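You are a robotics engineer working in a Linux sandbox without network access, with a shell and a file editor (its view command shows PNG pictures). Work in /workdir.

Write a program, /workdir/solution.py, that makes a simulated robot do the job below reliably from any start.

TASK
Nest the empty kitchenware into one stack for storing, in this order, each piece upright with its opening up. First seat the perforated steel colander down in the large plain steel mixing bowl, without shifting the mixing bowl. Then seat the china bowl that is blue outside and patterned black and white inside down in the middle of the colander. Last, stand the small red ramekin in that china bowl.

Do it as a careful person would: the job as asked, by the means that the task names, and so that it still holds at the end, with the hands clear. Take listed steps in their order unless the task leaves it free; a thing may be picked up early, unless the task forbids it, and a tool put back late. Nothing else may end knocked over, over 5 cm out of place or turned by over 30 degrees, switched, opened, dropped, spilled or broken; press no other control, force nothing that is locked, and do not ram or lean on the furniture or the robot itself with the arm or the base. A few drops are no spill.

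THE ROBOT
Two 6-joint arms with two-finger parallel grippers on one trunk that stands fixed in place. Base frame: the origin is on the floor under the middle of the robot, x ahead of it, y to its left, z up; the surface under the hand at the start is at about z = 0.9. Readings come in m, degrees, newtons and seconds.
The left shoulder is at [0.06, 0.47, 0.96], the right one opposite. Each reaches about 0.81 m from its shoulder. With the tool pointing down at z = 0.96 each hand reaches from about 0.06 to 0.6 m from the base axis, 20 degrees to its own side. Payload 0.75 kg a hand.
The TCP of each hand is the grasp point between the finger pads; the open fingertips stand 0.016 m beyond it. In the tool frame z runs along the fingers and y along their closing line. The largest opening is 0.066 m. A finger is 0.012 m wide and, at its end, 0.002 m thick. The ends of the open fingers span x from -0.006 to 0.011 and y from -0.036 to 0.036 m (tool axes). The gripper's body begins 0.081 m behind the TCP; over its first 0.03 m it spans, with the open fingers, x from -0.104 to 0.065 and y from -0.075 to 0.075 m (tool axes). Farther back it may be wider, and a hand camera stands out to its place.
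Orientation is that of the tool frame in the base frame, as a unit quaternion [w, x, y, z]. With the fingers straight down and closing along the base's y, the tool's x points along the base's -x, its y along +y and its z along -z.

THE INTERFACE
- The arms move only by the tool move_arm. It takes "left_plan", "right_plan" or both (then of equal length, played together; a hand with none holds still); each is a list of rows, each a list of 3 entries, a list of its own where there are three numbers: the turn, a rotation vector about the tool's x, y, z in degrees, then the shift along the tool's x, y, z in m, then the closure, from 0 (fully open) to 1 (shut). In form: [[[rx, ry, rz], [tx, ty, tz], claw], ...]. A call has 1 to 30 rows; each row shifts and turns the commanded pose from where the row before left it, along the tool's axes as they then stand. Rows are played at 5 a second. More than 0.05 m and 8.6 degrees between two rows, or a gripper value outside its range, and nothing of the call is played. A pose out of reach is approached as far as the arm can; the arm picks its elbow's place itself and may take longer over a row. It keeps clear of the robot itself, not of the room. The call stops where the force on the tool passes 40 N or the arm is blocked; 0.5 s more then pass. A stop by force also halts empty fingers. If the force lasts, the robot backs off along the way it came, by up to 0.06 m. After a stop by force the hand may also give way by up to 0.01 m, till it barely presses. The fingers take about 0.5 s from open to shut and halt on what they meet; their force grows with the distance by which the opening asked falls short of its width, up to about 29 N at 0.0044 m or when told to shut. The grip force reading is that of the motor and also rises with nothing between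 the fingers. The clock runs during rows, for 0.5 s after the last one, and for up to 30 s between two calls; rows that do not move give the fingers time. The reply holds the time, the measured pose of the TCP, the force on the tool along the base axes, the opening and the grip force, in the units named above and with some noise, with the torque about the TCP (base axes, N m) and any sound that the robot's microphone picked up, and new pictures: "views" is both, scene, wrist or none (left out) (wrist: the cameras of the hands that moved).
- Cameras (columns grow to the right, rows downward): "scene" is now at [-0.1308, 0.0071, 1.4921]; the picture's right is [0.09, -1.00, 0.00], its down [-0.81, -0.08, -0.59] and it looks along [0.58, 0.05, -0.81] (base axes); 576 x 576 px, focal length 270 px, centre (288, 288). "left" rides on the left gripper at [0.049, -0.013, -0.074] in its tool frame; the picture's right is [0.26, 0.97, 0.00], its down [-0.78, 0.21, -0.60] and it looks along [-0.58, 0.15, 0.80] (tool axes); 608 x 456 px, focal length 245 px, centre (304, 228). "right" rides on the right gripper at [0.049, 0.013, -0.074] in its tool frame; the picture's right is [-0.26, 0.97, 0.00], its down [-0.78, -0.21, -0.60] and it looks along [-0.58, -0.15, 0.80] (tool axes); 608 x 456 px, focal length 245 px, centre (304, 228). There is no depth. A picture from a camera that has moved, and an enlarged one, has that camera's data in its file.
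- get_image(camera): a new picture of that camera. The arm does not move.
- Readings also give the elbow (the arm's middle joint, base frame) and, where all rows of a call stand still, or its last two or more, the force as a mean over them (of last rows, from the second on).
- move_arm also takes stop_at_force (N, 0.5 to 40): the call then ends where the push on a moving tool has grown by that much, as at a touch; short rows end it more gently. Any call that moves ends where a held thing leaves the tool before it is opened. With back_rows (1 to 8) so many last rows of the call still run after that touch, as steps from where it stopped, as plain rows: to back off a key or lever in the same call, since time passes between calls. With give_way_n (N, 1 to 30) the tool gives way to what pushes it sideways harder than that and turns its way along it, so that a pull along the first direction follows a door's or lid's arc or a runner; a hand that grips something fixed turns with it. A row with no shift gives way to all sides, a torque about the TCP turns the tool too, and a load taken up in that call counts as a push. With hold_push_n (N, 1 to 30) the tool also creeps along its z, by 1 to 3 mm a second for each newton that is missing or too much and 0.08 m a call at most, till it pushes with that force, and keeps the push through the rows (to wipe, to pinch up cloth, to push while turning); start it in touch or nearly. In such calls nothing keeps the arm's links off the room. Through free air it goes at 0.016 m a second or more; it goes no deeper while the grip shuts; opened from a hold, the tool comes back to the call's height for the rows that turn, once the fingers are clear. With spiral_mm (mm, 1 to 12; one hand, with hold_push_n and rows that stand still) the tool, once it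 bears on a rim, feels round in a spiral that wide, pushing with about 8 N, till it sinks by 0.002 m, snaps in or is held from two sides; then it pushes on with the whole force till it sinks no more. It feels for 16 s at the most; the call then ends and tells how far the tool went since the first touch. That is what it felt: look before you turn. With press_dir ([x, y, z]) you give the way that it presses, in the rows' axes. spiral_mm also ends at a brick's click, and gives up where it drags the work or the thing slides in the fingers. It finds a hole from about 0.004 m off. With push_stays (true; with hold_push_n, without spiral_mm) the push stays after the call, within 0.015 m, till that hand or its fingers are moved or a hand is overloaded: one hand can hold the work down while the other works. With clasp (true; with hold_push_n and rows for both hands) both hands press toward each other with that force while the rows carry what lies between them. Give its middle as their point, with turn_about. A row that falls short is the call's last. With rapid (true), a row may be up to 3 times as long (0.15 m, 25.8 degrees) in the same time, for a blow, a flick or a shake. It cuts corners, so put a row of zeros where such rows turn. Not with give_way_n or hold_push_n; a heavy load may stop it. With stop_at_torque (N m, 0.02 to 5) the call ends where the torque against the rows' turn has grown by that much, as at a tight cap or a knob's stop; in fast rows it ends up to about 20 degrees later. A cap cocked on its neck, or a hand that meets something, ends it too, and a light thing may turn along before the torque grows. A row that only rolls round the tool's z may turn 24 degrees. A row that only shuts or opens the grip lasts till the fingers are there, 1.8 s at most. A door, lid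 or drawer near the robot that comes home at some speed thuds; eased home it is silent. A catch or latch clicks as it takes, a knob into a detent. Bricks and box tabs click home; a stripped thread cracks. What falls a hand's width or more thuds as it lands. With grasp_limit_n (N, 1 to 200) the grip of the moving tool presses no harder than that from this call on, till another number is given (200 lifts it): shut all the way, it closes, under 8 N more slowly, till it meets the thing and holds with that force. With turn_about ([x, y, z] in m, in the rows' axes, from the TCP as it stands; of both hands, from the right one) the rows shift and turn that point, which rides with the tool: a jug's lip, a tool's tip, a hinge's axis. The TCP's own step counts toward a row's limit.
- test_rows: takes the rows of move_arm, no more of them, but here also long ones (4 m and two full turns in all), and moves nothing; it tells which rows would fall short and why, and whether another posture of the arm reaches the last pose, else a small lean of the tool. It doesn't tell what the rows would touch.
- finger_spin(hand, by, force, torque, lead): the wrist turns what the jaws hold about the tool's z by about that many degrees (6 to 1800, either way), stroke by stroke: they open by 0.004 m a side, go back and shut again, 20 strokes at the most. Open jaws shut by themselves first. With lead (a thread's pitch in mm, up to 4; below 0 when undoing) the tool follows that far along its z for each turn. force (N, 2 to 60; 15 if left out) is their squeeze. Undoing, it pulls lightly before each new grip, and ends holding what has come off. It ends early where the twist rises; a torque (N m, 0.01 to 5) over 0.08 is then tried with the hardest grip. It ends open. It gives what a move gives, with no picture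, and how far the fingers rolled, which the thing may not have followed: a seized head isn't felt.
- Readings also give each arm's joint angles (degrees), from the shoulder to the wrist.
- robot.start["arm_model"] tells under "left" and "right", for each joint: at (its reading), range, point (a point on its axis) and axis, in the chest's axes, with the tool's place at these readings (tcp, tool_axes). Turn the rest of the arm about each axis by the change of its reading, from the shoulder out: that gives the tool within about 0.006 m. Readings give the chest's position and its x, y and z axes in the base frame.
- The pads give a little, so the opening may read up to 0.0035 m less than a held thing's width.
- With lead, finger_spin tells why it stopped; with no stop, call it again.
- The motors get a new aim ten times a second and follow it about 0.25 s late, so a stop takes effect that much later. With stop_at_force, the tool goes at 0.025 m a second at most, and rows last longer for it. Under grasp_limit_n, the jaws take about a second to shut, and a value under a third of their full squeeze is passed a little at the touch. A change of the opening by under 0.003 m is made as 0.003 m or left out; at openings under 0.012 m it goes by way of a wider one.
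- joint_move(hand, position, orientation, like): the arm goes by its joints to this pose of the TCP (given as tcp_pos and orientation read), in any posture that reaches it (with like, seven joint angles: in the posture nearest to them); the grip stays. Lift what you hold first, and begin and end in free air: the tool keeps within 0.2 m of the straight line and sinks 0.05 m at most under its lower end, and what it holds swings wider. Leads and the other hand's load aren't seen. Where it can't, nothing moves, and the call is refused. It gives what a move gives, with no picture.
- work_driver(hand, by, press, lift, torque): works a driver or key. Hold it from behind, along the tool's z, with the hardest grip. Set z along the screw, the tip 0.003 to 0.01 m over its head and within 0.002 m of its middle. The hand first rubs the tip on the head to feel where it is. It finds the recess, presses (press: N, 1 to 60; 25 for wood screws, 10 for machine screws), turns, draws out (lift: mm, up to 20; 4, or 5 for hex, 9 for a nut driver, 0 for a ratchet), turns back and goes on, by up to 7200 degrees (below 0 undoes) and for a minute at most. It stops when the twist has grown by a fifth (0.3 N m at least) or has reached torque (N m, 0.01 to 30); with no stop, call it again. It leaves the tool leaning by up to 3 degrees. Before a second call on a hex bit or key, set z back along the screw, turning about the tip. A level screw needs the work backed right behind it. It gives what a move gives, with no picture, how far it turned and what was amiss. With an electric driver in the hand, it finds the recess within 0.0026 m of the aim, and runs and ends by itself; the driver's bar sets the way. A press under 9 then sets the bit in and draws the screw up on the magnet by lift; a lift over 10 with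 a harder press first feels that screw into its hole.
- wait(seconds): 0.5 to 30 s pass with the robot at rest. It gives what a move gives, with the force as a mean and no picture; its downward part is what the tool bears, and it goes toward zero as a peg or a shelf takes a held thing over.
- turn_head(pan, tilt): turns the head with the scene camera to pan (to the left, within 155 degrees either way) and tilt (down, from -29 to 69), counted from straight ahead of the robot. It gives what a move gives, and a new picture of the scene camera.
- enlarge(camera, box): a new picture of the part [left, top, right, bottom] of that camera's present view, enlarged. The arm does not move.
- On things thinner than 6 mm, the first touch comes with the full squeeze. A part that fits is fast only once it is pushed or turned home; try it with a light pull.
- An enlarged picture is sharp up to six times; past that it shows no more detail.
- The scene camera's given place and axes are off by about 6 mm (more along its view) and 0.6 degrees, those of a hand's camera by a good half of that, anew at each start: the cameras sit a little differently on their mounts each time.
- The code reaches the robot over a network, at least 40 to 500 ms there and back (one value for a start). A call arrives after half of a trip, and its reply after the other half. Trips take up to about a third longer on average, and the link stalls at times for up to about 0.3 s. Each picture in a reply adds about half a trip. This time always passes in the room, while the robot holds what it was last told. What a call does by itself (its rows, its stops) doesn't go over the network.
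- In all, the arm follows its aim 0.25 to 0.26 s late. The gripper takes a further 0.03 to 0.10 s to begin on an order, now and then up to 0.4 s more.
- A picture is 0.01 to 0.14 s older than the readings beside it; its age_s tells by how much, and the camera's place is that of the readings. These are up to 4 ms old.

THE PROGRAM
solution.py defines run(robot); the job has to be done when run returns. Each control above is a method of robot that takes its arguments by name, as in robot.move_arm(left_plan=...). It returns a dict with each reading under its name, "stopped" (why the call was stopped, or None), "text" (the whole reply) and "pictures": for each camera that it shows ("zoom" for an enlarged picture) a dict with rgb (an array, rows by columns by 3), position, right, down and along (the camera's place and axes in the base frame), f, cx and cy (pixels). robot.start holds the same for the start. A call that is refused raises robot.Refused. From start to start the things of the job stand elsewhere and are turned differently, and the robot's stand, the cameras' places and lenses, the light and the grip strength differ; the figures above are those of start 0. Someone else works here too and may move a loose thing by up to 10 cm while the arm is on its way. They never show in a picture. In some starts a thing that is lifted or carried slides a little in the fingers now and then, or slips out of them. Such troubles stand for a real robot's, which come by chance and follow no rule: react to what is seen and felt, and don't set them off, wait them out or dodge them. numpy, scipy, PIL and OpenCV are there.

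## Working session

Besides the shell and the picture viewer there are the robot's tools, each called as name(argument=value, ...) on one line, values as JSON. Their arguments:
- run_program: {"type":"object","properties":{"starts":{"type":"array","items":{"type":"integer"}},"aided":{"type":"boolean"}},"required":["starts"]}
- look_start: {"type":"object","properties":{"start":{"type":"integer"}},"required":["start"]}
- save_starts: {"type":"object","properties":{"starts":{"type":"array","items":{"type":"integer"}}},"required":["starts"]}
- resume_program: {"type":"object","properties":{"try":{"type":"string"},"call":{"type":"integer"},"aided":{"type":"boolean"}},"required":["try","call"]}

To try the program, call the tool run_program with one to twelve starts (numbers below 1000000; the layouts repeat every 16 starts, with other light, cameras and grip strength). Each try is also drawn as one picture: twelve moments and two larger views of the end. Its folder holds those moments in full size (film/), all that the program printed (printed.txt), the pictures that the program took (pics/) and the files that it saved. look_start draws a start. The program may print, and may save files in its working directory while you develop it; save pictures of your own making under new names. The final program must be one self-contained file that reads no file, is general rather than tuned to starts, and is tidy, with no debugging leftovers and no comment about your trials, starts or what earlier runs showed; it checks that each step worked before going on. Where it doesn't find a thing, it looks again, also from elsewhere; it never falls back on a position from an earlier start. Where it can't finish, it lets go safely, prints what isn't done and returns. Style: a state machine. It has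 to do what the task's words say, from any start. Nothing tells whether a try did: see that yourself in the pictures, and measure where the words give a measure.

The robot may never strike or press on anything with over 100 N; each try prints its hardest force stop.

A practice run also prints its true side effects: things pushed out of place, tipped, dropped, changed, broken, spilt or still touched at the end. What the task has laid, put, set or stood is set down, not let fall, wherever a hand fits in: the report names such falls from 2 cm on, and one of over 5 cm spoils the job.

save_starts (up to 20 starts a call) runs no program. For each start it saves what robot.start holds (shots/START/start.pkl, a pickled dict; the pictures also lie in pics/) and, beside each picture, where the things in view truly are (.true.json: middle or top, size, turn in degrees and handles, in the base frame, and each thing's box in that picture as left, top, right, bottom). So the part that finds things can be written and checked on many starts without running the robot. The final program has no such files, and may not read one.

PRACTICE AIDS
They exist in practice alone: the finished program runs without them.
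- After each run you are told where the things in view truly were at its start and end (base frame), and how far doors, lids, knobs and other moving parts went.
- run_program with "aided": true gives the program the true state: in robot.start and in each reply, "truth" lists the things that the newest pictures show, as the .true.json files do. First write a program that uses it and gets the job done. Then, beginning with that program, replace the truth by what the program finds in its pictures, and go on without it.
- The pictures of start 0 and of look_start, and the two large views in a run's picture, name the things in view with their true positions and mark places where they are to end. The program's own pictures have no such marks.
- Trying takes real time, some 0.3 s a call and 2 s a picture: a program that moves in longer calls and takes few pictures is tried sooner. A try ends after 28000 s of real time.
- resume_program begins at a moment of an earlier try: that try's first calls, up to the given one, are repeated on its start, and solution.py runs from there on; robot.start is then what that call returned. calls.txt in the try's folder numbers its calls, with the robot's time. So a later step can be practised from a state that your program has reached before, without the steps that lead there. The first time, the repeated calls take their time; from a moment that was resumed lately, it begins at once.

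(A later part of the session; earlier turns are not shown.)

run_program(starts=[0,1,2,3,4,5,6,7,8,9,10,11], aided=true)

```text
start 0: the program ran to its end; ended at 91 s after 69 calls; force stops 0; side effects: mixing bowl was pushed out of place; picture: runs/029_start0/film.png
truly, at the start (base frame, m): colander middle [0.41, 0.33, 0.962], turned -90.0 degrees; steel mixing bowl middle [0.4, 0.05, 0.962], turned -90.0 degrees; serving bowl middle [0.4, -0.253, 0.937], turned 10.0 degrees; ramekin middle [0.607, -0.244, 0.923], turned -14.0 degrees; pork rind middle [0.555, -0.425, 0.946], turned -72.0 degrees; pork rind middle [0.581, -0.426, 0.957], turned -104.0 degrees; hot plate knob middle [0.57, 0.537, 0.942], turned to -90.0 degrees (shut -90.0, open 90.0); pork rind middle [0.581, -0.435, 0.939], turned -68.0 degrees; pork rind middle [0.6, -0.479, 0.95], turned -49.0 degrees; pork rind middle [0.587, -0.467, 0.931], turned -36.0 degrees; pork rind middle [0.586, -0.38, 0.934], turned -150.0 degrees; pork rind middle [0.621, -0.443, 0.958], turned 22.0 degrees; pork rind middle [0.604, -0.391, 0.945], turned -147.0 degrees; pork rind middle [0.614, -0.458, 0.941], turned -25.0 degrees; pork rind middle [0.604, -0.414, 0.933], turned -166.0 degrees; pork rind middle [0.608, -0.367, 0.948], turned -142.0 degrees
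truly, at the end (base frame, m): colander middle [0.368, 0.038, 0.974], turned -26.0 degrees; steel mixing bowl middle [0.368, 0.039, 0.962], turned -157.0 degrees; serving bowl middle [0.4, -0.253, 0.937], turned 10.0 degrees; ramekin middle [0.607, -0.244, 0.923], turned -14.0 degrees; hot plate knob middle [0.57, 0.537, 0.942], turned to -90.0 degrees (shut -90.0, open 90.0)
truly, parts that move: hot plate knob turns from -90 (shut) to 90 (open) degrees: -90 at the start, -90 to -90 on the way, -90 at the end; left table drawer slides from 0 (shut) to 340 (open) mm: 0 at the start, 0 to 0 on the way, 0 at the end; blender speed dial turns from -60 (shut) to 60 (open) degrees: -60 at the start, -60 to -60 on the way, -60 at the end; blender pulse button slides from 0 (shut) to 3 (open) mm: -0 at the start, -0 to -0 on the way, -0 at the end; middle table drawer slides from 0 (shut) to 340 (open) mm: 0 at the start, 0 to 0 on the way, 0 at the end; right table drawer slides from 0 (shut) to 340 (open) mm: 0 at the start, 0 to 0 on the way, 0 at the end
LOST 0.169 began 0.196 stopped 0.051 bowl was [405.1  56.6] ('mix', [0.366, 0.041, 0.963], 0) ('col', [0.533, 0.224, 0.962], 0)
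colander: lost on purpose
Not done: nesting the china bowl, the ramekin.

start 1: the program ran to its end; ended at 72 s after 42 calls; force stops 0; side effects: none; picture: runs/029_start1/film.png
truly, at the start (base frame, m): colander middle [0.41, 0.23, 0.962], turned -90.0 degrees; steel mixing bowl middle [0.33, -0.093, 0.962], turned -89.0 degrees; serving bowl middle [0.335, -0.44, 0.937], turned 129.0 degrees; ramekin middle [0.558, -0.306, 0.923], turned -91.0 degrees; hot plate knob middle [0.57, 0.437, 0.942], turned to -90.0 degrees (shut -90.0, open 90.0); tea towel middle [0.365, 0.761, 0.903], its own corners [[0.265, 0.634, 0.901], [0.271, 0.634, 0.903], [0.27, 0.642, 0.904], [0.267, 0.645, 0.907]], 26% lying open; left table drawer middle [0.449, 0.54, 0.765], slid to 0.0 (shut 0.0, open 0.34); pork rind middle [0.555, -0.525, 0.946], turned -73.0 degrees; saucepan middle [0.664, 0.548, 1.032], turned 142.0 degrees; pork rind middle [0.608, -0.467, 0.948], turned -142.0 degrees; pork rind middle [0.581, -0.526, 0.957], turned -104.0 degrees; pork rind middle [0.604, -0.492, 0.945], turned -147.0 degrees
truly, at the end (base frame, m): colander middle [0.266, 0.43, 0.962], turned -89.0 degrees; steel mixing bowl middle [0.33, -0.093, 0.962], turned -89.0 degrees; serving bowl middle [0.335, -0.44, 0.937], turned 129.0 degrees; ramekin middle [0.558, -0.306, 0.923], turned -91.0 degrees; hot plate knob middle [0.57, 0.437, 0.942], turned to -90.0 degrees (shut -90.0, open 90.0); tea towel middle [0.365, 0.761, 0.903], its own corners [[0.265, 0.634, 0.901], [0.271, 0.634, 0.903], [0.27, 0.642, 0.904], [0.267, 0.645, 0.907]], 26% lying open; left table drawer middle [0.449, 0.54, 0.765], slid to 0.0 (shut 0.0, open 0.34); saucepan middle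 [0.664, 0.548, 1.032], turned 142.0 degrees
truly, parts that move: hot plate knob turns from -90 (shut) to 90 (open) degrees: -90 at the start, -90 to -90 on the way, -90 at the end; left table drawer slides from 0 (shut) to 340 (open) mm: 0 at the start, 0 to 0 on the way, 0 at the end; blender speed dial turns from -60 (shut) to 60 (open) degrees: -60 at the start, -60 to -60 on the way, -60 at the end
colander: a move ended early: stopped in row 13 (left hand): the held thing left the tool; the commanded pose is now the measured one
colander: a move ended early: stopped in row 14 (left hand): the held thing left the tool; the commanded pose is now the measured one
Not done: nesting the colander, the china bowl, the ramekin.

start 2: the program ran to its end; ended at 95 s after 68 calls; force stops 0; side effects: none; picture: runs/029_start2/film.png
truly, at the start (base frame, m): colander middle [0.46, 0.33, 0.962], turned -90.0 degrees; steel mixing bowl middle [0.45, 0.05, 0.962], turned -90.0 degrees; serving bowl middle [0.371, -0.272, 0.937], turned -124.0 degrees; ramekin middle [0.709, -0.175, 0.923], turned -62.0 degrees; pork rind middle [0.605, -0.425, 0.946], turned -72.0 degrees; pork rind middle [0.631, -0.426, 0.957], turned -104.0 degrees; hot plate knob middle [0.62, 0.537, 0.942], turned to -90.0 degrees (shut -90.0, open 90.0); pork rind middle [0.631, -0.435, 0.939], turned -68.0 degrees; pork rind middle [0.65, -0.479, 0.95], turned -49.0 degrees; pork rind middle [0.636, -0.38, 0.934], turned -150.0 degrees; pork rind middle [0.654, -0.391, 0.945], turned -147.0 degrees; pork rind middle [0.671, -0.443, 0.958], turned 22.0 degrees; pork rind middle [0.664, -0.458, 0.941], turned -25.0 degrees; pork rind middle [0.654, -0.414, 0.933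], turned -166.0 degrees; pork rind middle [0.658, -0.367, 0.948], turned -142.0 degrees; pork rind middle [0.669, -0.43, 0.941], turned 174.0 degrees
truly, at the end (base frame, m): colander middle [0.482, 0.05, 0.974], turned 14.0 degrees; steel mixing bowl middle [0.482, 0.05, 0.962], turned -107.0 degrees; serving bowl middle [0.371, -0.272, 0.937], turned -124.0 degrees; ramekin middle [0.709, -0.175, 0.923], turned -62.0 degrees; hot plate knob middle [0.62, 0.537, 0.942], turned to -90.0 degrees (shut -90.0, open 90.0)
truly, parts that move: hot plate knob turns from -90 (shut) to 90 (open) degrees: -90 at the start, -90 to -90 on the way, -90 at the end; left table drawer slides from 0 (shut) to 340 (open) mm: 0 at the start, 0 to 0 on the way, 0 at the end; blender speed dial turns from -60 (shut) to 60 (open) degrees: -60 at the start, -60 to -60 on the way, -60 at the end; blender pulse button slides from 0 (shut) to 3 (open) mm: -0 at the start, -0 to -0 on the way, -0 at the end; middle table drawer slides from 0 (shut) to 340 (open) mm: 0 at the start, 0 to 0 on the way, 0 at the end; right table drawer slides from 0 (shut) to 340 (open) mm: 0 at the start, 0 to 0 on the way, 0 at the end
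LOST 0.177 began 0.193 stopped 0.003 bowl was [453.   51.2] ('mix', [0.483, 0.051, 0.962], 0) ('col', [0.455, 0.315, 0.962], 0)
colander: lost on purpose
Not done: nesting the china bowl, the ramekin.

start 3: the program ran to its end; ended at 44 s after 30 calls; force stops 0; side effects: none; picture: runs/029_start3/film.png
truly, at the start (base frame, m): colander middle [0.41, 0.23, 0.962], turned -90.0 degrees; steel mixing bowl middle [0.39, -0.089, 0.962], turned -88.0 degrees; serving bowl middle [0.337, -0.354, 0.937], turned 8.0 degrees; ramekin middle [0.607, -0.339, 0.923], turned -39.0 degrees; hot plate knob middle [0.57, 0.437, 0.942], turned to -90.0 degrees (shut -90.0, open 90.0); tea towel middle [0.365, 0.761, 0.903], its own corners [[0.265, 0.634, 0.901], [0.271, 0.634, 0.903], [0.27, 0.642, 0.904], [0.267, 0.645, 0.907]], 26% lying open; left table drawer middle [0.449, 0.54, 0.765], slid to 0.0 (shut 0.0, open 0.34); saucepan middle [0.664, 0.548, 1.032], turned 142.0 degrees; pork rind middle [0.608, -0.467, 0.948], turned -142.0 degrees; pork rind middle [0.581, -0.526, 0.957], turned -104.0 degrees
truly, at the end (base frame, m): colander middle [0.394, -0.083, 0.974], turned -51.0 degrees; steel mixing bowl middle [0.394, -0.083, 0.962], turned -107.0 degrees; serving bowl middle [0.337, -0.354, 0.937], turned 8.0 degrees; ramekin middle [0.607, -0.339, 0.923], turned -39.0 degrees; pork rind middle [0.555, -0.525, 0.946], turned -73.0 degrees; hot plate knob middle [0.57, 0.437, 0.942], turned to -90.0 degrees (shut -90.0, open 90.0); pork rind middle [0.581, -0.526, 0.957], turned -104.0 degrees; pork rind middle [0.581, -0.535, 0.939], turned -68.0 degrees; pork rind middle [0.586, -0.48, 0.934], turned -150.0 degrees; pork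 rind middle [0.604, -0.492, 0.945], turned -147.0 degrees; pork rind middle [0.608, -0.467, 0.948], turned -142.0 degrees; pork rind middle [0.587, -0.567, 0.931], turned -36.0 degrees; pork rind middle [0.6, -0.579, 0.95], turned -49.0 degrees; tea towel middle [0.365, 0.761, 0.903], its own corners [[0.265, 0.634, 0.901], [0.271, 0.634, 0.903], [0.27, 0.642, 0.904], [0.267, 0.645, 0.907]], 26% lying open; pork rind middle [0.604, -0.515, 0.933], turned -166.0 degrees; pork rind middle [0.621, -0.543, 0.958], turned 22.0 degrees
truly, parts that move: hot plate knob turns from -90 (shut) to 90 (open) degrees: -90 at the start, -90 to -90 on the way, -90 at the end; left table drawer slides from 0 (shut) to 340 (open) mm: 0 at the start, 0 to 0 on the way, 0 at the end; blender speed dial turns from -60 (shut) to 60 (open) degrees: -60 at the start, -60 to -60 on the way, -60 at the end; blender pulse button slides from 0 (shut) to 3 (open) mm: -0 at the start, -0 to -0 on the way, -0 at the end; middle table drawer slides from 0 (shut) to 340 (open) mm: 0 at the start, 0 to 0 on the way, 0 at the end
LOST 0.167 began 0.194 stopped 0.017 bowl was [396.4 -90.2] ('mix', [0.394, -0.083, 0.962], 0) ('col', [0.394, -0.083, 0.974], 2)
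colander: lost on purpose
Not done: nesting the china bowl, the ramekin.

start 4: the program ran to its end; ended at 94 s after 53 calls; force stops 0; side effects: none; picture: runs/029_start4/film.png
truly, at the start (base frame, m): colander middle [0.424, 0.349, 0.962], turned 7.0 degrees; steel mixing bowl middle [0.37, 0.062, 0.962], turned 178.0 degrees; serving bowl middle [0.34, -0.226, 0.937], turned 39.0 degrees; ramekin middle [0.579, -0.126, 0.923], turned 40.0 degrees; pork rind middle [0.555, -0.375, 0.946], turned -72.0 degrees; pork rind middle [0.581, -0.376, 0.957], turned -104.0 degrees; pork rind middle [0.6, -0.429, 0.95], turned -49.0 degrees; pork rind middle [0.581, -0.385, 0.939], turned -68.0 degrees; hot plate knob middle [0.57, 0.587, 0.942], turned to -90.0 degrees (shut -90.0, open 90.0); pork rind middle [0.587, -0.417, 0.931], turned -36.0 degrees; pork rind middle [0.614, -0.408, 0.941], turned -25.0 degrees; pork rind middle [0.621, -0.393, 0.958], turned 22.0 degrees; pork rind middle [0.619, -0.38, 0.941], turned 174.0 degrees; pork rind middle [0.634, -0.428, 0.949], turned -23.0 degrees; large glass bowl middle [0.615, -0.375, 0.938], turned -90.0 degrees; pork rind middle [0.608, -0.317, 0.948], turned -142.0 degrees
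truly, at the end (base frame, m): colander middle [0.354, 0.079, 0.974], turned 41.0 degrees; steel mixing bowl middle [0.355, 0.078, 0.962], turned 160.0 degrees; serving bowl middle [0.34, -0.226, 0.937], turned 39.0 degrees; ramekin middle [0.579, -0.126, 0.923], turned 40.0 degrees; hot plate knob middle [0.57, 0.587, 0.942], turned to -90.0 degrees (shut -90.0, open 90.0)
truly, parts that move: hot plate knob turns from -90 (shut) to 90 (open) degrees: -90 at the start, -90 to -90 on the way, -90 at the end; left table drawer slides from 0 (shut) to 340 (open) mm: 0 at the start, 0 to 0 on the way, 0 at the end; blender speed dial turns from -60 (shut) to 60 (open) degrees: -60 at the start, -60 to -60 on the way, -60 at the end; middle table drawer slides from 0 (shut) to 340 (open) mm: 0 at the start, 0 to 0 on the way, 0 at the end; blender pulse button slides from 0 (shut) to 3 (open) mm: -0 at the start, -0 to -0 on the way, -0 at the end
LOST 0.164 began 0.183 stopped 0.002 bowl was [362.4  51.5] ('mix', [0.353, 0.075, 0.962], 0) ('col', [0.352, 0.075, 0.974], 3)
colander: lost on purpose
colander: the stack does not show under it
Not done: nesting the colander, the china bowl, the ramekin.

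start 5: the program ran to its end; ended at 99 s after 70 calls; force stops 0; side effects: mixing bowl tipped; mixing bowl was pushed out of place; picture: runs/029_start5/film.png
truly, at the start (base frame, m): colander middle [0.41, 0.28, 0.962], turned -90.0 degrees; steel mixing bowl middle [0.4, 0.0, 0.962], turned -90.0 degrees; serving bowl middle [0.326, -0.28, 0.937], turned -119.0 degrees; ramekin middle [0.603, -0.296, 0.923], turned 146.0 degrees; pork rind middle [0.555, -0.475, 0.946], turned -72.0 degrees; pork rind middle [0.581, -0.476, 0.957], turned -104.0 degrees; hot plate knob middle [0.57, 0.487, 0.942], turned to -90.0 degrees (shut -90.0, open 90.0); pork rind middle [0.581, -0.485, 0.939], turned -68.0 degrees; pork rind middle [0.586, -0.43, 0.934], turned -150.0 degrees; pork rind middle [0.587, -0.517, 0.931], turned -36.0 degrees; pork rind middle [0.6, -0.529, 0.95], turned -49.0 degrees; pork rind middle [0.604, -0.441, 0.945], turned -147.0 degrees; pork rind middle [0.608, -0.417, 0.948], turned -142.0 degrees; pork rind middle [0.604, -0.464, 0.933], turned -166.0 degrees; pork rind middle [0.621, -0.493, 0.958], turned 22.0 degrees; pork rind middle [0.614, -0.508, 0.941], turned -25.0 degrees
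truly, at the end (base frame, m): colander middle [0.405, 0.147, 1.008], turned -93.0 degrees; steel mixing bowl middle [0.397, 0.065, 0.983], turned -106.0 degrees; serving bowl middle [0.326, -0.28, 0.937], turned -119.0 degrees; ramekin middle [0.603, -0.296, 0.923], turned 146.0 degrees; pork rind middle [0.555, -0.475, 0.946], turned -72.0 degrees; pork rind middle [0.581, -0.476, 0.957], turned -104.0 degrees; hot plate knob middle [0.57, 0.487, 0.942], turned to -90.0 degrees (shut -90.0, open 90.0); pork rind middle [0.581, -0.485, 0.939], turned -68.0 degrees; pork rind middle [0.586, -0.43, 0.934], turned -150.0 degrees; pork rind middle [0.587, -0.517, 0.931], turned -36.0 degrees; pork rind middle [0.6, -0.529, 0.95], turned -49.0 degrees; pork rind middle [0.604, -0.441, 0.945], turned -147.0 degrees; pork rind middle [0.608, -0.417, 0.948], turned -142.0 degrees; pork rind middle [0.604, -0.464, 0.933], turned -166.0 degrees; pork rind middle [0.621, -0.493, 0.958], turned 22.0 degrees; pork rind middle [0.614, -0.508, 0.941], turned -25.0 degrees
truly, parts that move: hot plate knob turns from -90 (shut) to 90 (open) degrees: -90 at the start, -90 to -90 on the way, -90 at the end; left table drawer slides from 0 (shut) to 340 (open) mm: 0 at the start, 0 to 0 on the way, 0 at the end; blender speed dial turns from -60 (shut) to 60 (open) degrees: -60 at the start, -60 to -60 on the way, -60 at the end; blender pulse button slides from 0 (shut) to 3 (open) mm: -0 at the start, -0 to -0 on the way, -0 at the end; middle table drawer slides from 0 (shut) to 340 (open) mm: 0 at the start, 0 to 0 on the way, 0 at the end
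LOST 0.154 began 0.179 stopped 0.008 bowl was [392.5  -0.8] ('mix', [0.397, 0.065, 0.983], 47) ('col', [0.405, 0.147, 1.008], 6)
colander: lost on purpose
colander: the colander is not to be seen
Not done: nesting the colander, the china bowl, the ramekin.

start 6: the program ran to its end; ended at 78 s after 66 calls; force stops 0; side effects: mixing bowl tipped; mixing bowl was pushed out of place; picture: runs/029_start6/film.png
truly, at the start (base frame, m): colander middle [0.41, 0.18, 0.962], turned -90.0 degrees; steel mixing bowl middle [0.4, -0.1, 0.962], turned -90.0 degrees; serving bowl middle [0.368, -0.43, 0.937], turned 78.0 degrees; ramekin middle [0.668, -0.308, 0.923], turned -177.0 degrees; hot plate knob middle [0.57, 0.387, 0.942], turned to -90.0 degrees (shut -90.0, open 90.0); tea towel middle [0.365, 0.711, 0.903], its own corners [[0.265, 0.584, 0.901], [0.271, 0.584, 0.903], [0.27, 0.592, 0.904], [0.267, 0.595, 0.907]], 26% lying open; left table drawer middle [0.449, 0.49, 0.765], slid to 0.0 (shut 0.0, open 0.34); saucepan middle [0.664, 0.498, 1.032], turned 142.0 degrees; blender pulse button middle [0.603, -0.13, 0.949], slid to -0.0 (shut 0.0, open 0.003); blender lid middle [0.695, -0.099, 1.248], turned 89.0 degrees; clear filler cap middle [0.695, -0.098, 1.245], turned 89.0 degrees; blender jar middle [0.695, -0.111, 1.138], turned 89.0 degrees
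truly, at the end (base frame, m): colander middle [0.375, 0.048, 1.006], turned -82.0 degrees; steel mixing bowl middle [0.377, -0.033, 0.983], turned -121.0 degrees; serving bowl middle [0.368, -0.43, 0.937], turned 78.0 degrees; ramekin middle [0.668, -0.308, 0.923], turned -177.0 degrees; pork rind middle [0.555, -0.575, 0.946], turned -73.0 degrees; tea towel middle [0.365, 0.711, 0.903], its own corners [[0.265, 0.584, 0.901], [0.271, 0.584, 0.903], [0.27, 0.592, 0.904], [0.267, 0.595, 0.907]], 26% lying open; hot plate knob middle [0.57, 0.387, 0.942], turned to -90.0 degrees (shut -90.0, open 90.0); pork rind middle [0.581, -0.576, 0.957], turned -104.0 degrees; pork rind middle [0.608, -0.517, 0.948], turned -142.0 degrees; pork rind middle [0.581, -0.585, 0.939], turned -68.0 degrees; pork rind middle [0.604, -0.542, 0.945], turned -147.0 degrees; pork rind middle [0.604, -0.565, 0.933], turned -166.0 degrees; pork rind middle [0.587, -0.617, 0.931], turned -36.0 degrees; pork rind middle [0.621, -0.593, 0.958], turned 22.0 degrees; pork rind middle [0.6, -0.629, 0.95], turned -49.0 degrees; large glass bowl middle [0.615, -0.575, 0.938], turned -90.0 degrees
truly, parts that move: hot plate knob turns from -90 (shut) to 90 (open) degrees: -90 at the start, -90 to -90 on the way, -90 at the end; left table drawer slides from 0 (shut) to 340 (open) mm: 0 at the start, 0 to 0 on the way, 0 at the end; blender pulse button slides from 0 (shut) to 3 (open) mm: -0 at the start, -0 to -0 on the way, -0 at the end; blender speed dial turns from -60 (shut) to 60 (open) degrees: -60 at the start, -60 to -60 on the way, -60 at the end; middle table drawer slides from 0 (shut) to 340 (open) mm: 0 at the start, 0 to 0 on the way, 0 at the end
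LOST 0.182 began 0.199 stopped 0.034 bowl was [ 398.3 -103.1] ('mix', [0.377, -0.032, 0.983], 47) ('col', [0.375, 0.048, 1.006], 15)
colander: lost on purpose
colander: the colander is not to be seen
Not done: nesting the colander, the china bowl, the ramekin.

start 7: the program ran to its end; ended at 107 s after 57 calls; force stops 0; side effects: mixing bowl tipped; mixing bowl was pushed out of place; picture: runs/029_start7/film.png
truly, at the start (base frame, m): colander middle [0.46, 0.23, 0.962], turned -90.0 degrees; steel mixing bowl middle [0.398, -0.125, 0.962], turned -174.0 degrees; serving bowl middle [0.365, -0.418, 0.937], turned -7.0 degrees; ramekin middle [0.634, -0.264, 0.923], turned 123.0 degrees; hot plate knob middle [0.62, 0.437, 0.942], turned to -90.0 degrees (shut -90.0, open 90.0); tea towel middle [0.415, 0.761, 0.903], its own corners [[0.315, 0.634, 0.901], [0.321, 0.634, 0.903], [0.32, 0.642, 0.904], [0.317, 0.645, 0.907]], 26% lying open; left table drawer middle [0.499, 0.54, 0.765], slid to 0.0 (shut 0.0, open 0.34)
truly, at the end (base frame, m): colander middle [0.529, -0.01, 0.997], turned -76.0 degrees; steel mixing bowl middle [0.475, -0.02, 0.983], turned 140.0 degrees; serving bowl middle [0.365, -0.418, 0.937], turned -7.0 degrees; ramekin middle [0.634, -0.264, 0.923], turned 123.0 degrees; pork rind middle [0.605, -0.525, 0.946], turned -72.0 degrees; pork rind middle [0.631, -0.526, 0.957], turned -104.0 degrees; pork rind middle [0.631, -0.535, 0.939], turned -68.0 degrees; pork rind middle [0.654, -0.491, 0.945], turned -147.0 degrees; pork rind middle [0.658, -0.467, 0.948], turned -142.0 degrees; pork rind middle [0.637, -0.567, 0.931], turned -36.0 degrees; pork rind middle [0.65, -0.579, 0.95], turned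 -49.0 degrees; pork rind middle [0.654, -0.514, 0.933], turned -166.0 degrees; pork rind middle [0.671, -0.543, 0.958], turned 22.0 degrees; pork rind middle [0.664, -0.558, 0.941], turned -25.0 degrees; large glass bowl middle [0.665, -0.525, 0.938], turned -90.0 degrees; pork rind middle [0.669, -0.53, 0.941], turned 174.0 degrees
truly, parts that move: hot plate knob turns from -90 (shut) to 90 (open) degrees: -90 at the start, -90 to -90 on the way, -90 at the end; left table drawer slides from 0 (shut) to 340 (open) mm: 0 at the start, 0 to 0 on the way, 0 at the end; blender speed dial turns from -60 (shut) to 60 (open) degrees: -60 at the start, -60 to -60 on the way, -60 at the end; blender pulse button slides from 0 (shut) to 3 (open) mm: -0 at the start, -0 to -0 on the way, -0 at the end; middle table drawer slides from 0 (shut) to 340 (open) mm: 0 at the start, 0 to 0 on the way, 0 at the end
LOST 0.162 began 0.177 stopped 0.049 bowl was [ 397.6 -125.3] ('mix', [0.43, -0.066, 0.984], 46) ('col', [0.468, -0.017, 0.999], 8)
colander: lost on purpose
The stack is not where it was.
colander: it hangs askew in the fingers
Not done: nesting the colander, the china bowl, the ramekin.

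start 8: the program ran to its end; ended at 85 s after 51 calls; force stops 0; side effects: mixing bowl tipped; mixing bowl was pushed out of place; picture: runs/029_start8/film.png
truly, at the start (base frame, m): colander middle [0.41, 0.23, 0.962], turned -90.0 degrees; steel mixing bowl middle [0.4, -0.05, 0.962], turned -90.0 degrees; serving bowl middle [0.39, -0.369, 0.937], turned 27.0 degrees; ramekin middle [0.644, -0.27, 0.923], turned 148.0 degrees; hot plate knob middle [0.57, 0.437, 0.942], turned to -90.0 degrees (shut -90.0, open 90.0); tea towel middle [0.365, 0.761, 0.903], its own corners [[0.265, 0.634, 0.901], [0.271, 0.634, 0.903], [0.27, 0.642, 0.904], [0.267, 0.645, 0.907]], 26% lying open; left table drawer middle [0.449, 0.54, 0.765], slid to 0.0 (shut 0.0, open 0.34); saucepan middle [0.664, 0.548, 1.032], turned 142.0 degrees
truly, at the end (base frame, m): colander middle [0.416, 0.027, 0.998], turned -76.0 degrees; steel mixing bowl middle [0.424, -0.074, 0.994], turned -105.0 degrees; serving bowl middle [0.39, -0.369, 0.937], turned 27.0 degrees; ramekin middle [0.644, -0.27, 0.923], turned 148.0 degrees; hot plate knob middle [0.57, 0.437, 0.942], turned to -90.0 degrees (shut -90.0, open 90.0); tea towel middle [0.365, 0.761, 0.903], its own corners [[0.265, 0.634, 0.901], [0.271, 0.634, 0.903], [0.27, 0.642, 0.904], [0.267, 0.645, 0.907]], 26% lying open; left table drawer middle [0.449, 0.54, 0.765], slid to 0.0 (shut 0.0, open 0.34); saucepan middle [0.664, 0.548, 1.032], turned 142.0 degrees; blender lid middle [0.695, -0.049, 1.248], turned 89.0 degrees; clear filler cap middle [0.695, -0.048, 1.245], turned 89.0 degrees
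truly, parts that move: hot plate knob turns from -90 (shut) to 90 (open) degrees: -90 at the start, -90 to -90 on the way, -90 at the end; left table drawer slides from 0 (shut) to 340 (open) mm: 0 at the start, 0 to 0 on the way, 0 at the end; blender speed dial turns from -60 (shut) to 60 (open) degrees: -60 at the start, -60 to -60 on the way, -60 at the end; middle table drawer slides from 0 (shut) to 340 (open) mm: 0 at the start, 0 to 0 on the way, 0 at the end; blender pulse button slides from 0 (shut) to 3 (open) mm: -0 at the start, -0 to -0 on the way, -0 at the end
LOST 0.162 began 0.19 stopped 0.044 bowl was [393.7 -57.3] ('mix', [0.394, -0.015, 0.983], 47) ('col', [0.396, 0.065, 1.004], 8)
colander: lost on purpose
The stack is not where it was.
colander: it is not in the fingers
Not done: nesting the colander, the china bowl, the ramekin.

start 9: the program ran to its end; ended at 69 s after 57 calls; force stops 0; side effects: mixing bowl was pushed out of place; picture: runs/029_start9/film.png
truly, at the start (base frame, m): colander middle [0.41, 0.28, 0.962], turned -90.0 degrees; steel mixing bowl middle [0.4, 0.0, 0.962], turned -90.0 degrees; serving bowl middle [0.331, -0.352, 0.937], turned -52.0 degrees; ramekin middle [0.652, -0.199, 0.923], turned 77.0 degrees; pork rind middle [0.555, -0.475, 0.946], turned -72.0 degrees; pork rind middle [0.581, -0.476, 0.957], turned -104.0 degrees; hot plate knob middle [0.57, 0.487, 0.942], turned to -90.0 degrees (shut -90.0, open 90.0); pork rind middle [0.567, -0.46, 0.932], turned -95.0 degrees; pork rind middle [0.581, -0.485, 0.939], turned -68.0 degrees; pork rind middle [0.586, -0.43, 0.934], turned -150.0 degrees; pork rind middle [0.587, -0.517, 0.931], turned -36.0 degrees; pork rind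 middle [0.6, -0.529, 0.95], turned -49.0 degrees; pork rind middle [0.604, -0.441, 0.945], turned -147.0 degrees; pork rind middle [0.608, -0.417, 0.948], turned -142.0 degrees; pork rind middle [0.604, -0.464, 0.933], turned -166.0 degrees; pork rind middle [0.621, -0.493, 0.958], turned 22.0 degrees
truly, at the end (base frame, m): colander middle [0.482, 0.189, 0.962], turned -158.0 degrees; steel mixing bowl middle [0.379, -0.015, 0.971], turned -122.0 degrees; serving bowl middle [0.331, -0.352, 0.937], turned -52.0 degrees; ramekin middle [0.652, -0.199, 0.923], turned 77.0 degrees; pork rind middle [0.555, -0.475, 0.946], turned -72.0 degrees; pork rind middle [0.581, -0.476, 0.957], turned -104.0 degrees; pork rind middle [0.567, -0.46, 0.932], turned -95.0 degrees; hot plate knob middle [0.57, 0.487, 0.942], turned to -90.0 degrees (shut -90.0, open 90.0); pork rind middle [0.581, -0.485, 0.939], turned -68.0 degrees; pork rind middle [0.586, -0.43, 0.934], turned -150.0 degrees; pork rind middle [0.587, -0.517, 0.931], turned -36.0 degrees; pork rind middle [0.6, -0.529, 0.95], turned -49.0 degrees; pork rind middle [0.604, -0.441, 0.945], turned -147.0 degrees; pork rind middle [0.608, -0.417, 0.948], turned -142.0 degrees; pork rind middle [0.604, -0.464, 0.933], turned -166.0 degrees; pork rind middle [0.621, -0.493, 0.958], turned 22.0 degrees
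truly, parts that move: hot plate knob turns from -90 (shut) to 90 (open) degrees: -90 at the start, -90 to -90 on the way, -90 at the end; left table drawer slides from 0 (shut) to 340 (open) mm: 0 at the start, 0 to 0 on the way, 0 at the end; blender speed dial turns from -60 (shut) to 60 (open) degrees: -60 at the start, -60 to -60 on the way, -60 at the end; blender pulse button slides from 0 (shut) to 3 (open) mm: -0 at the start, -0 to -0 on the way, -0 at the end; middle table drawer slides from 0 (shut) to 340 (open) mm: 0 at the start, 0 to 0 on the way, 0 at the end; right table drawer slides from 0 (shut) to 340 (open) mm: 0 at the start, 0 to 0 on the way, 0 at the end
LOST 0.16 began 0.184 stopped 0.055 bowl was [402.7 -10.2] ('mix', [0.379, -0.015, 0.971], 13) ('col', [0.482, 0.189, 0.962], 0)
colander: lost on purpose
The stack is not where it was.
colander: a move was refused: row 10 steps farther than a row can; nothing moved
Not done: nesting the colander, the china bowl, the ramekin.

start 10: the program ran to its end; ended at 75 s after 45 calls; force stops 0; side effects: mixing bowl was pushed out of place; picture: runs/029_start10/film.png
truly, at the start (base frame, m): colander middle [0.41, 0.23, 0.962], turned -90.0 degrees; steel mixing bowl middle [0.378, -0.082, 0.962], turned 1.0 degrees; serving bowl middle [0.326, -0.382, 0.937], turned 96.0 degrees; ramekin middle [0.643, -0.227, 0.923], turned 154.0 degrees; hot plate knob middle [0.57, 0.437, 0.942], turned to -90.0 degrees (shut -90.0, open 90.0); tea towel middle [0.365, 0.761, 0.903], its own corners [[0.265, 0.634, 0.901], [0.271, 0.634, 0.903], [0.27, 0.642, 0.904], [0.267, 0.645, 0.907]], 26% lying open; left table drawer middle [0.449, 0.54, 0.765], slid to 0.0 (shut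 0.0, open 0.34); saucepan middle [0.664, 0.548, 1.032], turned 142.0 degrees; blender pulse button middle [0.603, -0.08, 0.949], slid to -0.0 (shut 0.0, open 0.003)
truly, at the end (base frame, m): colander middle [0.391, 0.119, 0.962], turned 8.0 degrees; steel mixing bowl middle [0.375, -0.169, 0.962], turned -30.0 degrees; serving bowl middle [0.326, -0.386, 0.937], turned 94.0 degrees; ramekin middle [0.643, -0.227, 0.923], turned 154.0 degrees; hot plate knob middle [0.57, 0.437, 0.942], turned to -90.0 degrees (shut -90.0, open 90.0); tea towel middle [0.365, 0.761, 0.903], its own corners [[0.265, 0.634, 0.901], [0.271, 0.634, 0.903], [0.27, 0.642, 0.904], [0.267, 0.645, 0.907]], 26% lying open; left table drawer middle [0.449, 0.54, 0.765], slid to 0.0 (shut 0.0, open 0.34); saucepan middle [0.664, 0.548, 1.032], turned 142.0 degrees
truly, parts that move: hot plate knob turns from -90 (shut) to 90 (open) degrees: -90 at the start, -90 to -90 on the way, -90 at the end; left table drawer slides from 0 (shut) to 340 (open) mm: 0 at the start, 0 to 0 on the way, 0 at the end; blender pulse button slides from 0 (shut) to 3 (open) mm: -0 at the start, -0 to -0 on the way, -0 at the end; blender speed dial turns from -60 (shut) to 60 (open) degrees: -60 at the start, -60 to -60 on the way, -60 at the end; middle table drawer slides from 0 (shut) to 340 (open) mm: 0 at the start, 0 to 0 on the way, 0 at the end
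colander: it is not where it was
LOST 0.162 began 0.189 stopped 0.01 bowl was [376.6 -83.4] ('mix', [0.375, -0.169, 0.962], 0) ('col', [0.391, 0.119, 0.962], 0)
colander: lost on purpose
Not done: nesting the colander, the china bowl, the ramekin.

start 11: the program ran to its end; ended at 105 s after 76 calls; force stops 0; side effects: mixing bowl was pushed out of place; picture: runs/029_start11/film.png
truly, at the start (base frame, m): colander middle [0.41, 0.28, 0.962], turned -90.0 degrees; steel mixing bowl middle [0.4, 0.0, 0.962], turned -90.0 degrees; serving bowl middle [0.362, -0.327, 0.937], turned 75.0 degrees; ramekin middle [0.614, -0.273, 0.923], turned -94.0 degrees; hot plate knob middle [0.57, 0.487, 0.942], turned to -90.0 degrees (shut -90.0, open 90.0); tea towel middle [0.365, 0.811, 0.903], its own corners [[0.265, 0.684, 0.901], [0.271, 0.684, 0.903], [0.27, 0.692, 0.904], [0.267, 0.695, 0.907]], 26% lying open; left table drawer middle [0.449, 0.59, 0.765], slid to 0.0 (shut 0.0, open 0.34); saucepan middle [0.664, 0.598, 1.032], turned 142.0 degrees
truly, at the end (base frame, m): colander middle [0.414, -0.082, 0.974], turned -25.0 degrees; steel mixing bowl middle [0.414, -0.082, 0.962], turned -111.0 degrees; serving bowl middle [0.362, -0.327, 0.937], turned 75.0 degrees; ramekin middle [0.614, -0.273, 0.923], turned -94.0 degrees; hot plate knob middle [0.57, 0.487, 0.942], turned to -90.0 degrees (shut -90.0, open 90.0); tea towel middle [0.365, 0.811, 0.903], its own corners [[0.265, 0.684, 0.901], [0.271, 0.684, 0.903], [0.27, 0.692, 0.904], [0.267, 0.695, 0.907]], 26% lying open; left table drawer middle [0.449, 0.59, 0.765], slid to 0.0 (shut 0.0, open 0.34); saucepan middle [0.664, 0.598, 1.032], turned 142.0 degrees
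truly, parts that move: hot plate knob turns from -90 (shut) to 90 (open) degrees: -90 at the start, -90 to -90 on the way, -90 at the end; left table drawer slides from 0 (shut) to 340 (open) mm: 0 at the start, 0 to 0 on the way, 0 at the end; blender speed dial turns from -60 (shut) to 60 (open) degrees: -60 at the start, -60 to -60 on the way, -60 at the end; blender pulse button slides from 0 (shut) to 3 (open) mm: -0 at the start, -0 to -0 on the way, -0 at the end; middle table drawer slides from 0 (shut) to 340 (open) mm: 0 at the start, 0 to 0 on the way, 0 at the end
LOST 0.185 began 0.204 stopped 0.003 bowl was [404.8   0.1] ('mix', [0.413, -0.081, 0.962], 0) ('col', [0.436, 0.166, 0.963], 0)
colander: lost on purpose
The stack is not where it was.
Not done: nesting the china bowl, the ramekin.
```

```bash
cd /workdir && for s in 9 4; do echo "=== $s"; awk '/^LOST/{f=1} f' runs/029_start$s/dev.txt | cut -c1-210; done
```

```text
=== 9
LOST 0.16 began 0.184 stopped 0.055 bowl was [402.7 -10.2] ('mix', [0.379, -0.015, 0.971], 13) ('col', [0.482, 0.189, 0.962], 0)
colander: lost on purpose
== recover colander t=29.5
   #22 l t=31.5 p=[ 355.8  132.  1176. ] lag=[ 0.  -0.1 -0.5] F=12 gap=22.0 over=-26 
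   #23 l t=33.1 p=[ 351.4  137.4 1194.3] lag=[-2.6  0.5  2.6] F=22 gap=22.0 over=-18 
   #24 l t=34.9 p=[ 351.3  138.1 1195.4] lag=[-2.7  1.2  3.7] F=22 gap=34.0 over=-18 
   #25 l t=37.7 p=[ 304.2  469.4 1158. ] lag=[ 4.3 -0.6 -2.1] F=12 gap=34.0 over=-43 
   #26 r t=40.5 p=[ 295.9 -469.7 1163.7] lag=[-4.   0.3  3.6] F=7 gap=66.0 over=-43 
== locate colander t=40.5
   #28 fit col s s=0.44 FAIL move=[-13.8 -13.6  -3.3] axis=[-7.1 -2.6] err=[ -85.3 -210.     7.2] true=[482. 189. 962.] tilt 0
   #28 fit col s s=0.52 move=[-63.3 -22.6  28.8] axis=[-8.2 -9.4] err=[-133.6 -211.6   40.3] true=[482. 189. 962.] tilt 0
   #30 fit col s s=0.37 FAIL move=[-2.  -5.9  2.2] axis=[ 1.4 -2. ] err=[ 144.5 -902.7    2.7] true=[482. 189. 962.] tilt 0
   #31 fit col s s=0.40 FAIL move=[12.   7.  -8.9] axis=[-1.3 -4.5] err=[ 171.4 -797.    -8.1] true=[482. 189. 962.] tilt 0
   #32 fit col s s=0.60 move=[ 8.   3.1 -5.4] axis=[-0.2  0.4] err=[ 11.2 -11.3  -4.9] true=[482. 189. 962.] tilt 0
      find_handles 21 0.76
      plan_pinch left 110 [r 111 d 26 [14. -0.]] gap 0.046 cost 15.3
      plan_pinch right -113 [r 112 d 23 [38. -0.]] gap 0.03 cost 60.4
== sight_stack colander t=43.2
   #34 fit mix s s=0.30 FAIL move=[ -1.8 -14.   -1.1] axis=[-2.1 -2.8] err=[24.1 -6.2 -9.5] true=[379. -15. 971.] tilt 13
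The stack is not where it was.
   #36 fit mix s s=0.37 FAIL move=[-6.6 -9.7 -3. ] axis=[ 0.1 -1.2] err=[ 244.3 -713.4  -11.5] true=[379. -15. 971.] tilt 13
   #37 fit mix s s=0.33 FAIL move=[ 3.8 14.3 -0.7] axis=[ 2.9 -2.2] err=[ 251.6 -598.4   -9.1] true=[379. -15. 971.] tilt 13
   #38 fit mix s s=0.26 FAIL move=[-11.7   4.6   6.5] axis=[2.1 1.5] err=[232.  517.9  -1.9] true=[379. -15. 971.] tilt 13
   #39 fit mix s s=0.44 FAIL move=[-8.3 -7.1  2.5] axis=[3.3 2. ] err=[424.1 605.7  -5.8] true=[379. -15. 971.] tilt 13
   #41 fit mix s s=0.41 FAIL move=[10.   6.5 -9.4] axis=[ 0.5 -4.6] err=[ 280.4 -608.4  -17.7] true=[379. -15. 971.] tilt 13
   #42 fit mix s s=0.31 FAIL move=[-17.  -29.3   0.6] axis=[-0.1 -3.8] err=[ 419.1 -755.2   -7.8] true=[379. -15. 971.] tilt 13
   #43 fit mix s s=0.65 move=[ 7.7 -0.2  6.2] axis=[-8.4 -9.3] err=[  7.9 -10.   -0.8] true=[379. -15. 971.] tilt 13
   #45 fit mix s s=0.31 FAIL move=[13.5 19.3 -3.1] axis=[3.2 0.6] err=[241.  528.6 -11.5] true=[379. -15. 971.] tilt 13
   #46 fit mix s s=0.63 move=[-19.3  -6.3  -0.1] axis=[-8.1 -9.1] err=[  5.5 -11.4  -7.1] true=[379. -15. 971.] tilt 13
   #47 r t=59.1 p=[ 315.6 -382.3 1299.6] lag=[-4.  -2.4 -0.2] F=22 gap=66.0 over=-24 
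   #49 fit mix r s=0.37 FAIL move=[ -1.2   9.1 -11.8] axis=[ 6.4 -1.2] err=[ 357.8 -624.5  -19.9] true=[379. -15. 971.] tilt 13
   #50 fit mix r s=0.38 FAIL move=[-13.3  12.4 -16.8] axis=[4.9 9.9] err=[ 367.4 -713.4  -24.1] true=[379. -15. 971.] tilt 13
   #51 r t=62.8 p=[ 404.7 -181.4 1241.6] lag=[-2.8 -3.1 -2.3] F=18 gap=66.0 over=-20 
   #53 fit mix r s=0.61 move=[ 4.6 -0.2  6.3] axis=[6.6 2.7] err=[388.4 361.8  -1.8] true=[379. -15. 971.] tilt 13
      find_handles 44 0.42
   #54 r t=66.8 p=[ 303.8 -470.8 1157.4] lag=[ 3.9 -0.8 -2.7] F=16 gap=66.0 over=-43 
   #56 fit mix s s=0.06 FAIL move=[-3.8  1.4 -0.4] axis=[-0.2  0.1] err=[658.6 679.6  -8.9] true=[379. -15. 971.] tilt 13
colander: a move was refused: row 10 steps farther than a row can; nothing moved
== recover colander t=68.2
Not done: nesting the colander, the china bowl, the ramekin.
 END mixing bowl [0.379, -0.015, 0.971] tilt 13 [0.879, 1.063]
 END colander [0.482, 0.189, 0.962] tilt 0 [0.9, 1.025]
 END china bowl [0.331, -0.352, 0.937] tilt 0 [0.9, 0.975]
 END ramekin [0.652, -0.199, 0.923] tilt 0 [0.9, 0.946]
=== 4
LOST 0.164 began 0.183 stopped 0.002 bowl was [362.4  51.5] ('mix', [0.353, 0.075, 0.962], 0) ('col', [0.352, 0.075, 0.974], 3)
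colander: lost on purpose
== recover colander t=30.9
   #22 l t=32.9 p=[ 294.4  145.3 1156.3] lag=[0. 0. 0.] F=1 gap=22.4 over=-69 
   #23 l t=34.6 p=[ 291.6  149.1 1167.8] lag=[-0.5  0.  -3.9] F=17 gap=22.4 over=-60 
   #24 l t=36.2 p=[ 292.1  149.4 1168.3] lag=[-0.   0.3 -3.4] F=16 gap=34.4 over=-60 
   #25 l t=39.0 p=[ 300.8  469.5 1159.3] lag=[ 0.7 -0.6 -0.8] F=7 gap=34.4 over=-43 
   #26 r t=42.1 p=[ 298.6 -468.9 1162.6] lag=[-1.5  1.   2.5] F=8 gap=65.9 over=-43 
== locate colander t=42.1
   #28 fit col s s=0.80 move=[-16.2  16.2  -1.2] axis=[-2.   2.4] err=[-3.7 -9.9 -3.1] true=[352.  75. 974.] tilt 3
      find_handles 36 0.83
      plan_pinch left 85 [r 111 d 26 [14. -0.]] gap 0.046 cost 15.3
      plan_pinch right -88 [r 111 d 26 [14. -0.]] gap 0.018 cost 42.0
== sight_stack colander t=43.2
   #30 fit mix s s=0.51 move=[-3.6 12.1 -2.3] axis=[0.9 2.5] err=[  4.9 -14.1  -1.7] true=[353.  75. 962.] tilt 0
   #31 r t=49.6 p=[ 220.4 -184.  1296.4] lag=[-0.8 -1.9  0.8] F=26 gap=65.9 over=-22 
   #32 fit mix r s=0.79 move=[-11.8  42.6 -17.8] axis=[-2.7  3.8] err=[ -3.1  27.  -17.1] true=[353.  75. 962.] tilt 0
   #33 fit mix r s=0.86 move=[-10.8  44.3 -18.9] axis=[-2.9  3.5] err=[ -1.8  29.1 -18.2] true=[353.  75. 962.] tilt 0
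== approach colander t=49.6
   #34 l t=53.8 p=[ 355.   199.8 1092.7] lag=[0.4 1.6 5.7] F=10 gap=46.3 over=-106 
== close_in colander t=53.8
   #35 fit col l s=0.85 move=[  8.2  14.6 -17.1] axis=[-6.7 -2.8] err=[  9.6  10.4 -19.8] true=[352.  75. 974.] tilt 3
   #36 l t=56.6 p=[ 364.2  194.2 1020.4] lag=[1.8 0.6 5.6] F=8 gap=46.3 over=-141 
   #37 l t=58.0 p=[ 364.   192.8 1013.1] lag=[ 2.2 -0.3  6. ] F=7 gap=46.3 over=-145 
== grasp colander t=58.0
   #38 l t=64.5 p=[ 363.3  191.7 1011.7] lag=[ 1.5 -1.4  4.6] F=5 gap=8.0 over=-145 
== lift colander t=64.5
   #39 l t=67.9 p=[ 369.1  197.4 1155.9] lag=[ 1.6  4.  -6.9] F=33 gap=9.2 over=-35 
   #40 fit col l s=0.64 move=[  0.9  -2.7 -11.7] axis=[-4.3 -6.3] err=[ 15.2  -1.6 -21.1] true=[ 351.   92. 1111.] tilt 4
== carry colander t=67.9
      plan_seating side 0 tip 6 foot [ 0.   0.  17.7] now [ 10.8  31.8 117.7] grip [r 114 d 24 [19. -4.]] read [r 114 d 41 [19. -4.]]
   #41 l t=70.8 p=[ 296.3  152.  1146.6] lag=[  4.9  -3.3 -17.2] F=23 gap=9.2 over=-80 
   #42 fit col l s=0.74 move=[  1.2  -3.7 -11.8] axis=[ 3.7 -1.5] err=[ 13.4  -1.2 -10.6] true=[ 346.   62. 1098.] tilt 11
== lower colander t=70.8
   #43 fit col sr s=0.44 move=[-9.6 -2.6 -9. ] axis=[8.8 0.9] err=[-0.6 -6.9 -2. ] true=[ 346.   62. 1098.] tilt 11
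   #43 fit mix sr s=0.17 FAIL move=[26.7 16.   2.4] axis=[0.  0.1] err=[  43.5   22.4 -117.1] true=[ 342.   57. 1082.] tilt 16
colander: the stack does not show under it
== recover colander t=70.8
== put_back colander t=70.8
   #45 l t=75.6 p=[ 370.2  197.  1156.1] lag=[ 2.7  3.6 -6.7] F=33 gap=9.2 over=-35 
   #46 l t=79.7 p=[ 371.3  196.3 1030.2] lag=[  3.8   2.9 -16.2] F=21 gap=9.2 over=-112 
   #47 l t=82.1 p=[ 363.3  191.8 1017.9] lag=[  3.1   1.9 -11.4] F=18 gap=7.7 over=-142 
   #48 l t=84.0 p=[ 363.   190.6 1020.7] lag=[ 2.8  0.7 -8.6] F=17 gap=21.8 over=-142 
   #49 l t=85.6 p=[ 358.5  194.9 1031.3] lag=[ -0.    1.5 -13.6] F=10 gap=21.8 over=-136 
   #50 l t=87.4 p=[ 358.9  194.4 1033.9] lag=[  0.4   1.  -11. ] F=8 gap=33.9 over=-136 
   #51 l t=89.7 p=[ 356.6  201.2 1077.7] lag=[  2.   -0.9 -12. ] F=10 gap=33.9 over=-113 
   #52 l t=91.2 p=[ 353.9  203.8 1123. ] lag=[-1.1  0.7 -0.8] F=20 gap=33.9 over=-85 
   #53 l t=93.6 p=[ 305.3  470.9 1154.3] lag=[ 5.2  0.8 -5.8] F=12 gap=33.9 over=-43 
Not done: nesting the colander, the china bowl, the ramekin.
 END mixing bowl [0.342, 0.057, 1.082] tilt 16 [0.977, 1.187]
 END colander [0.346, 0.062, 1.098] tilt 11 [1.004, 1.192]
 END china bowl [0.34, -0.226, 0.937] tilt 0 [0.9, 0.975]
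 END ramekin [0.579, -0.126, 0.923] tilt 0 [0.9, 0.946]
```

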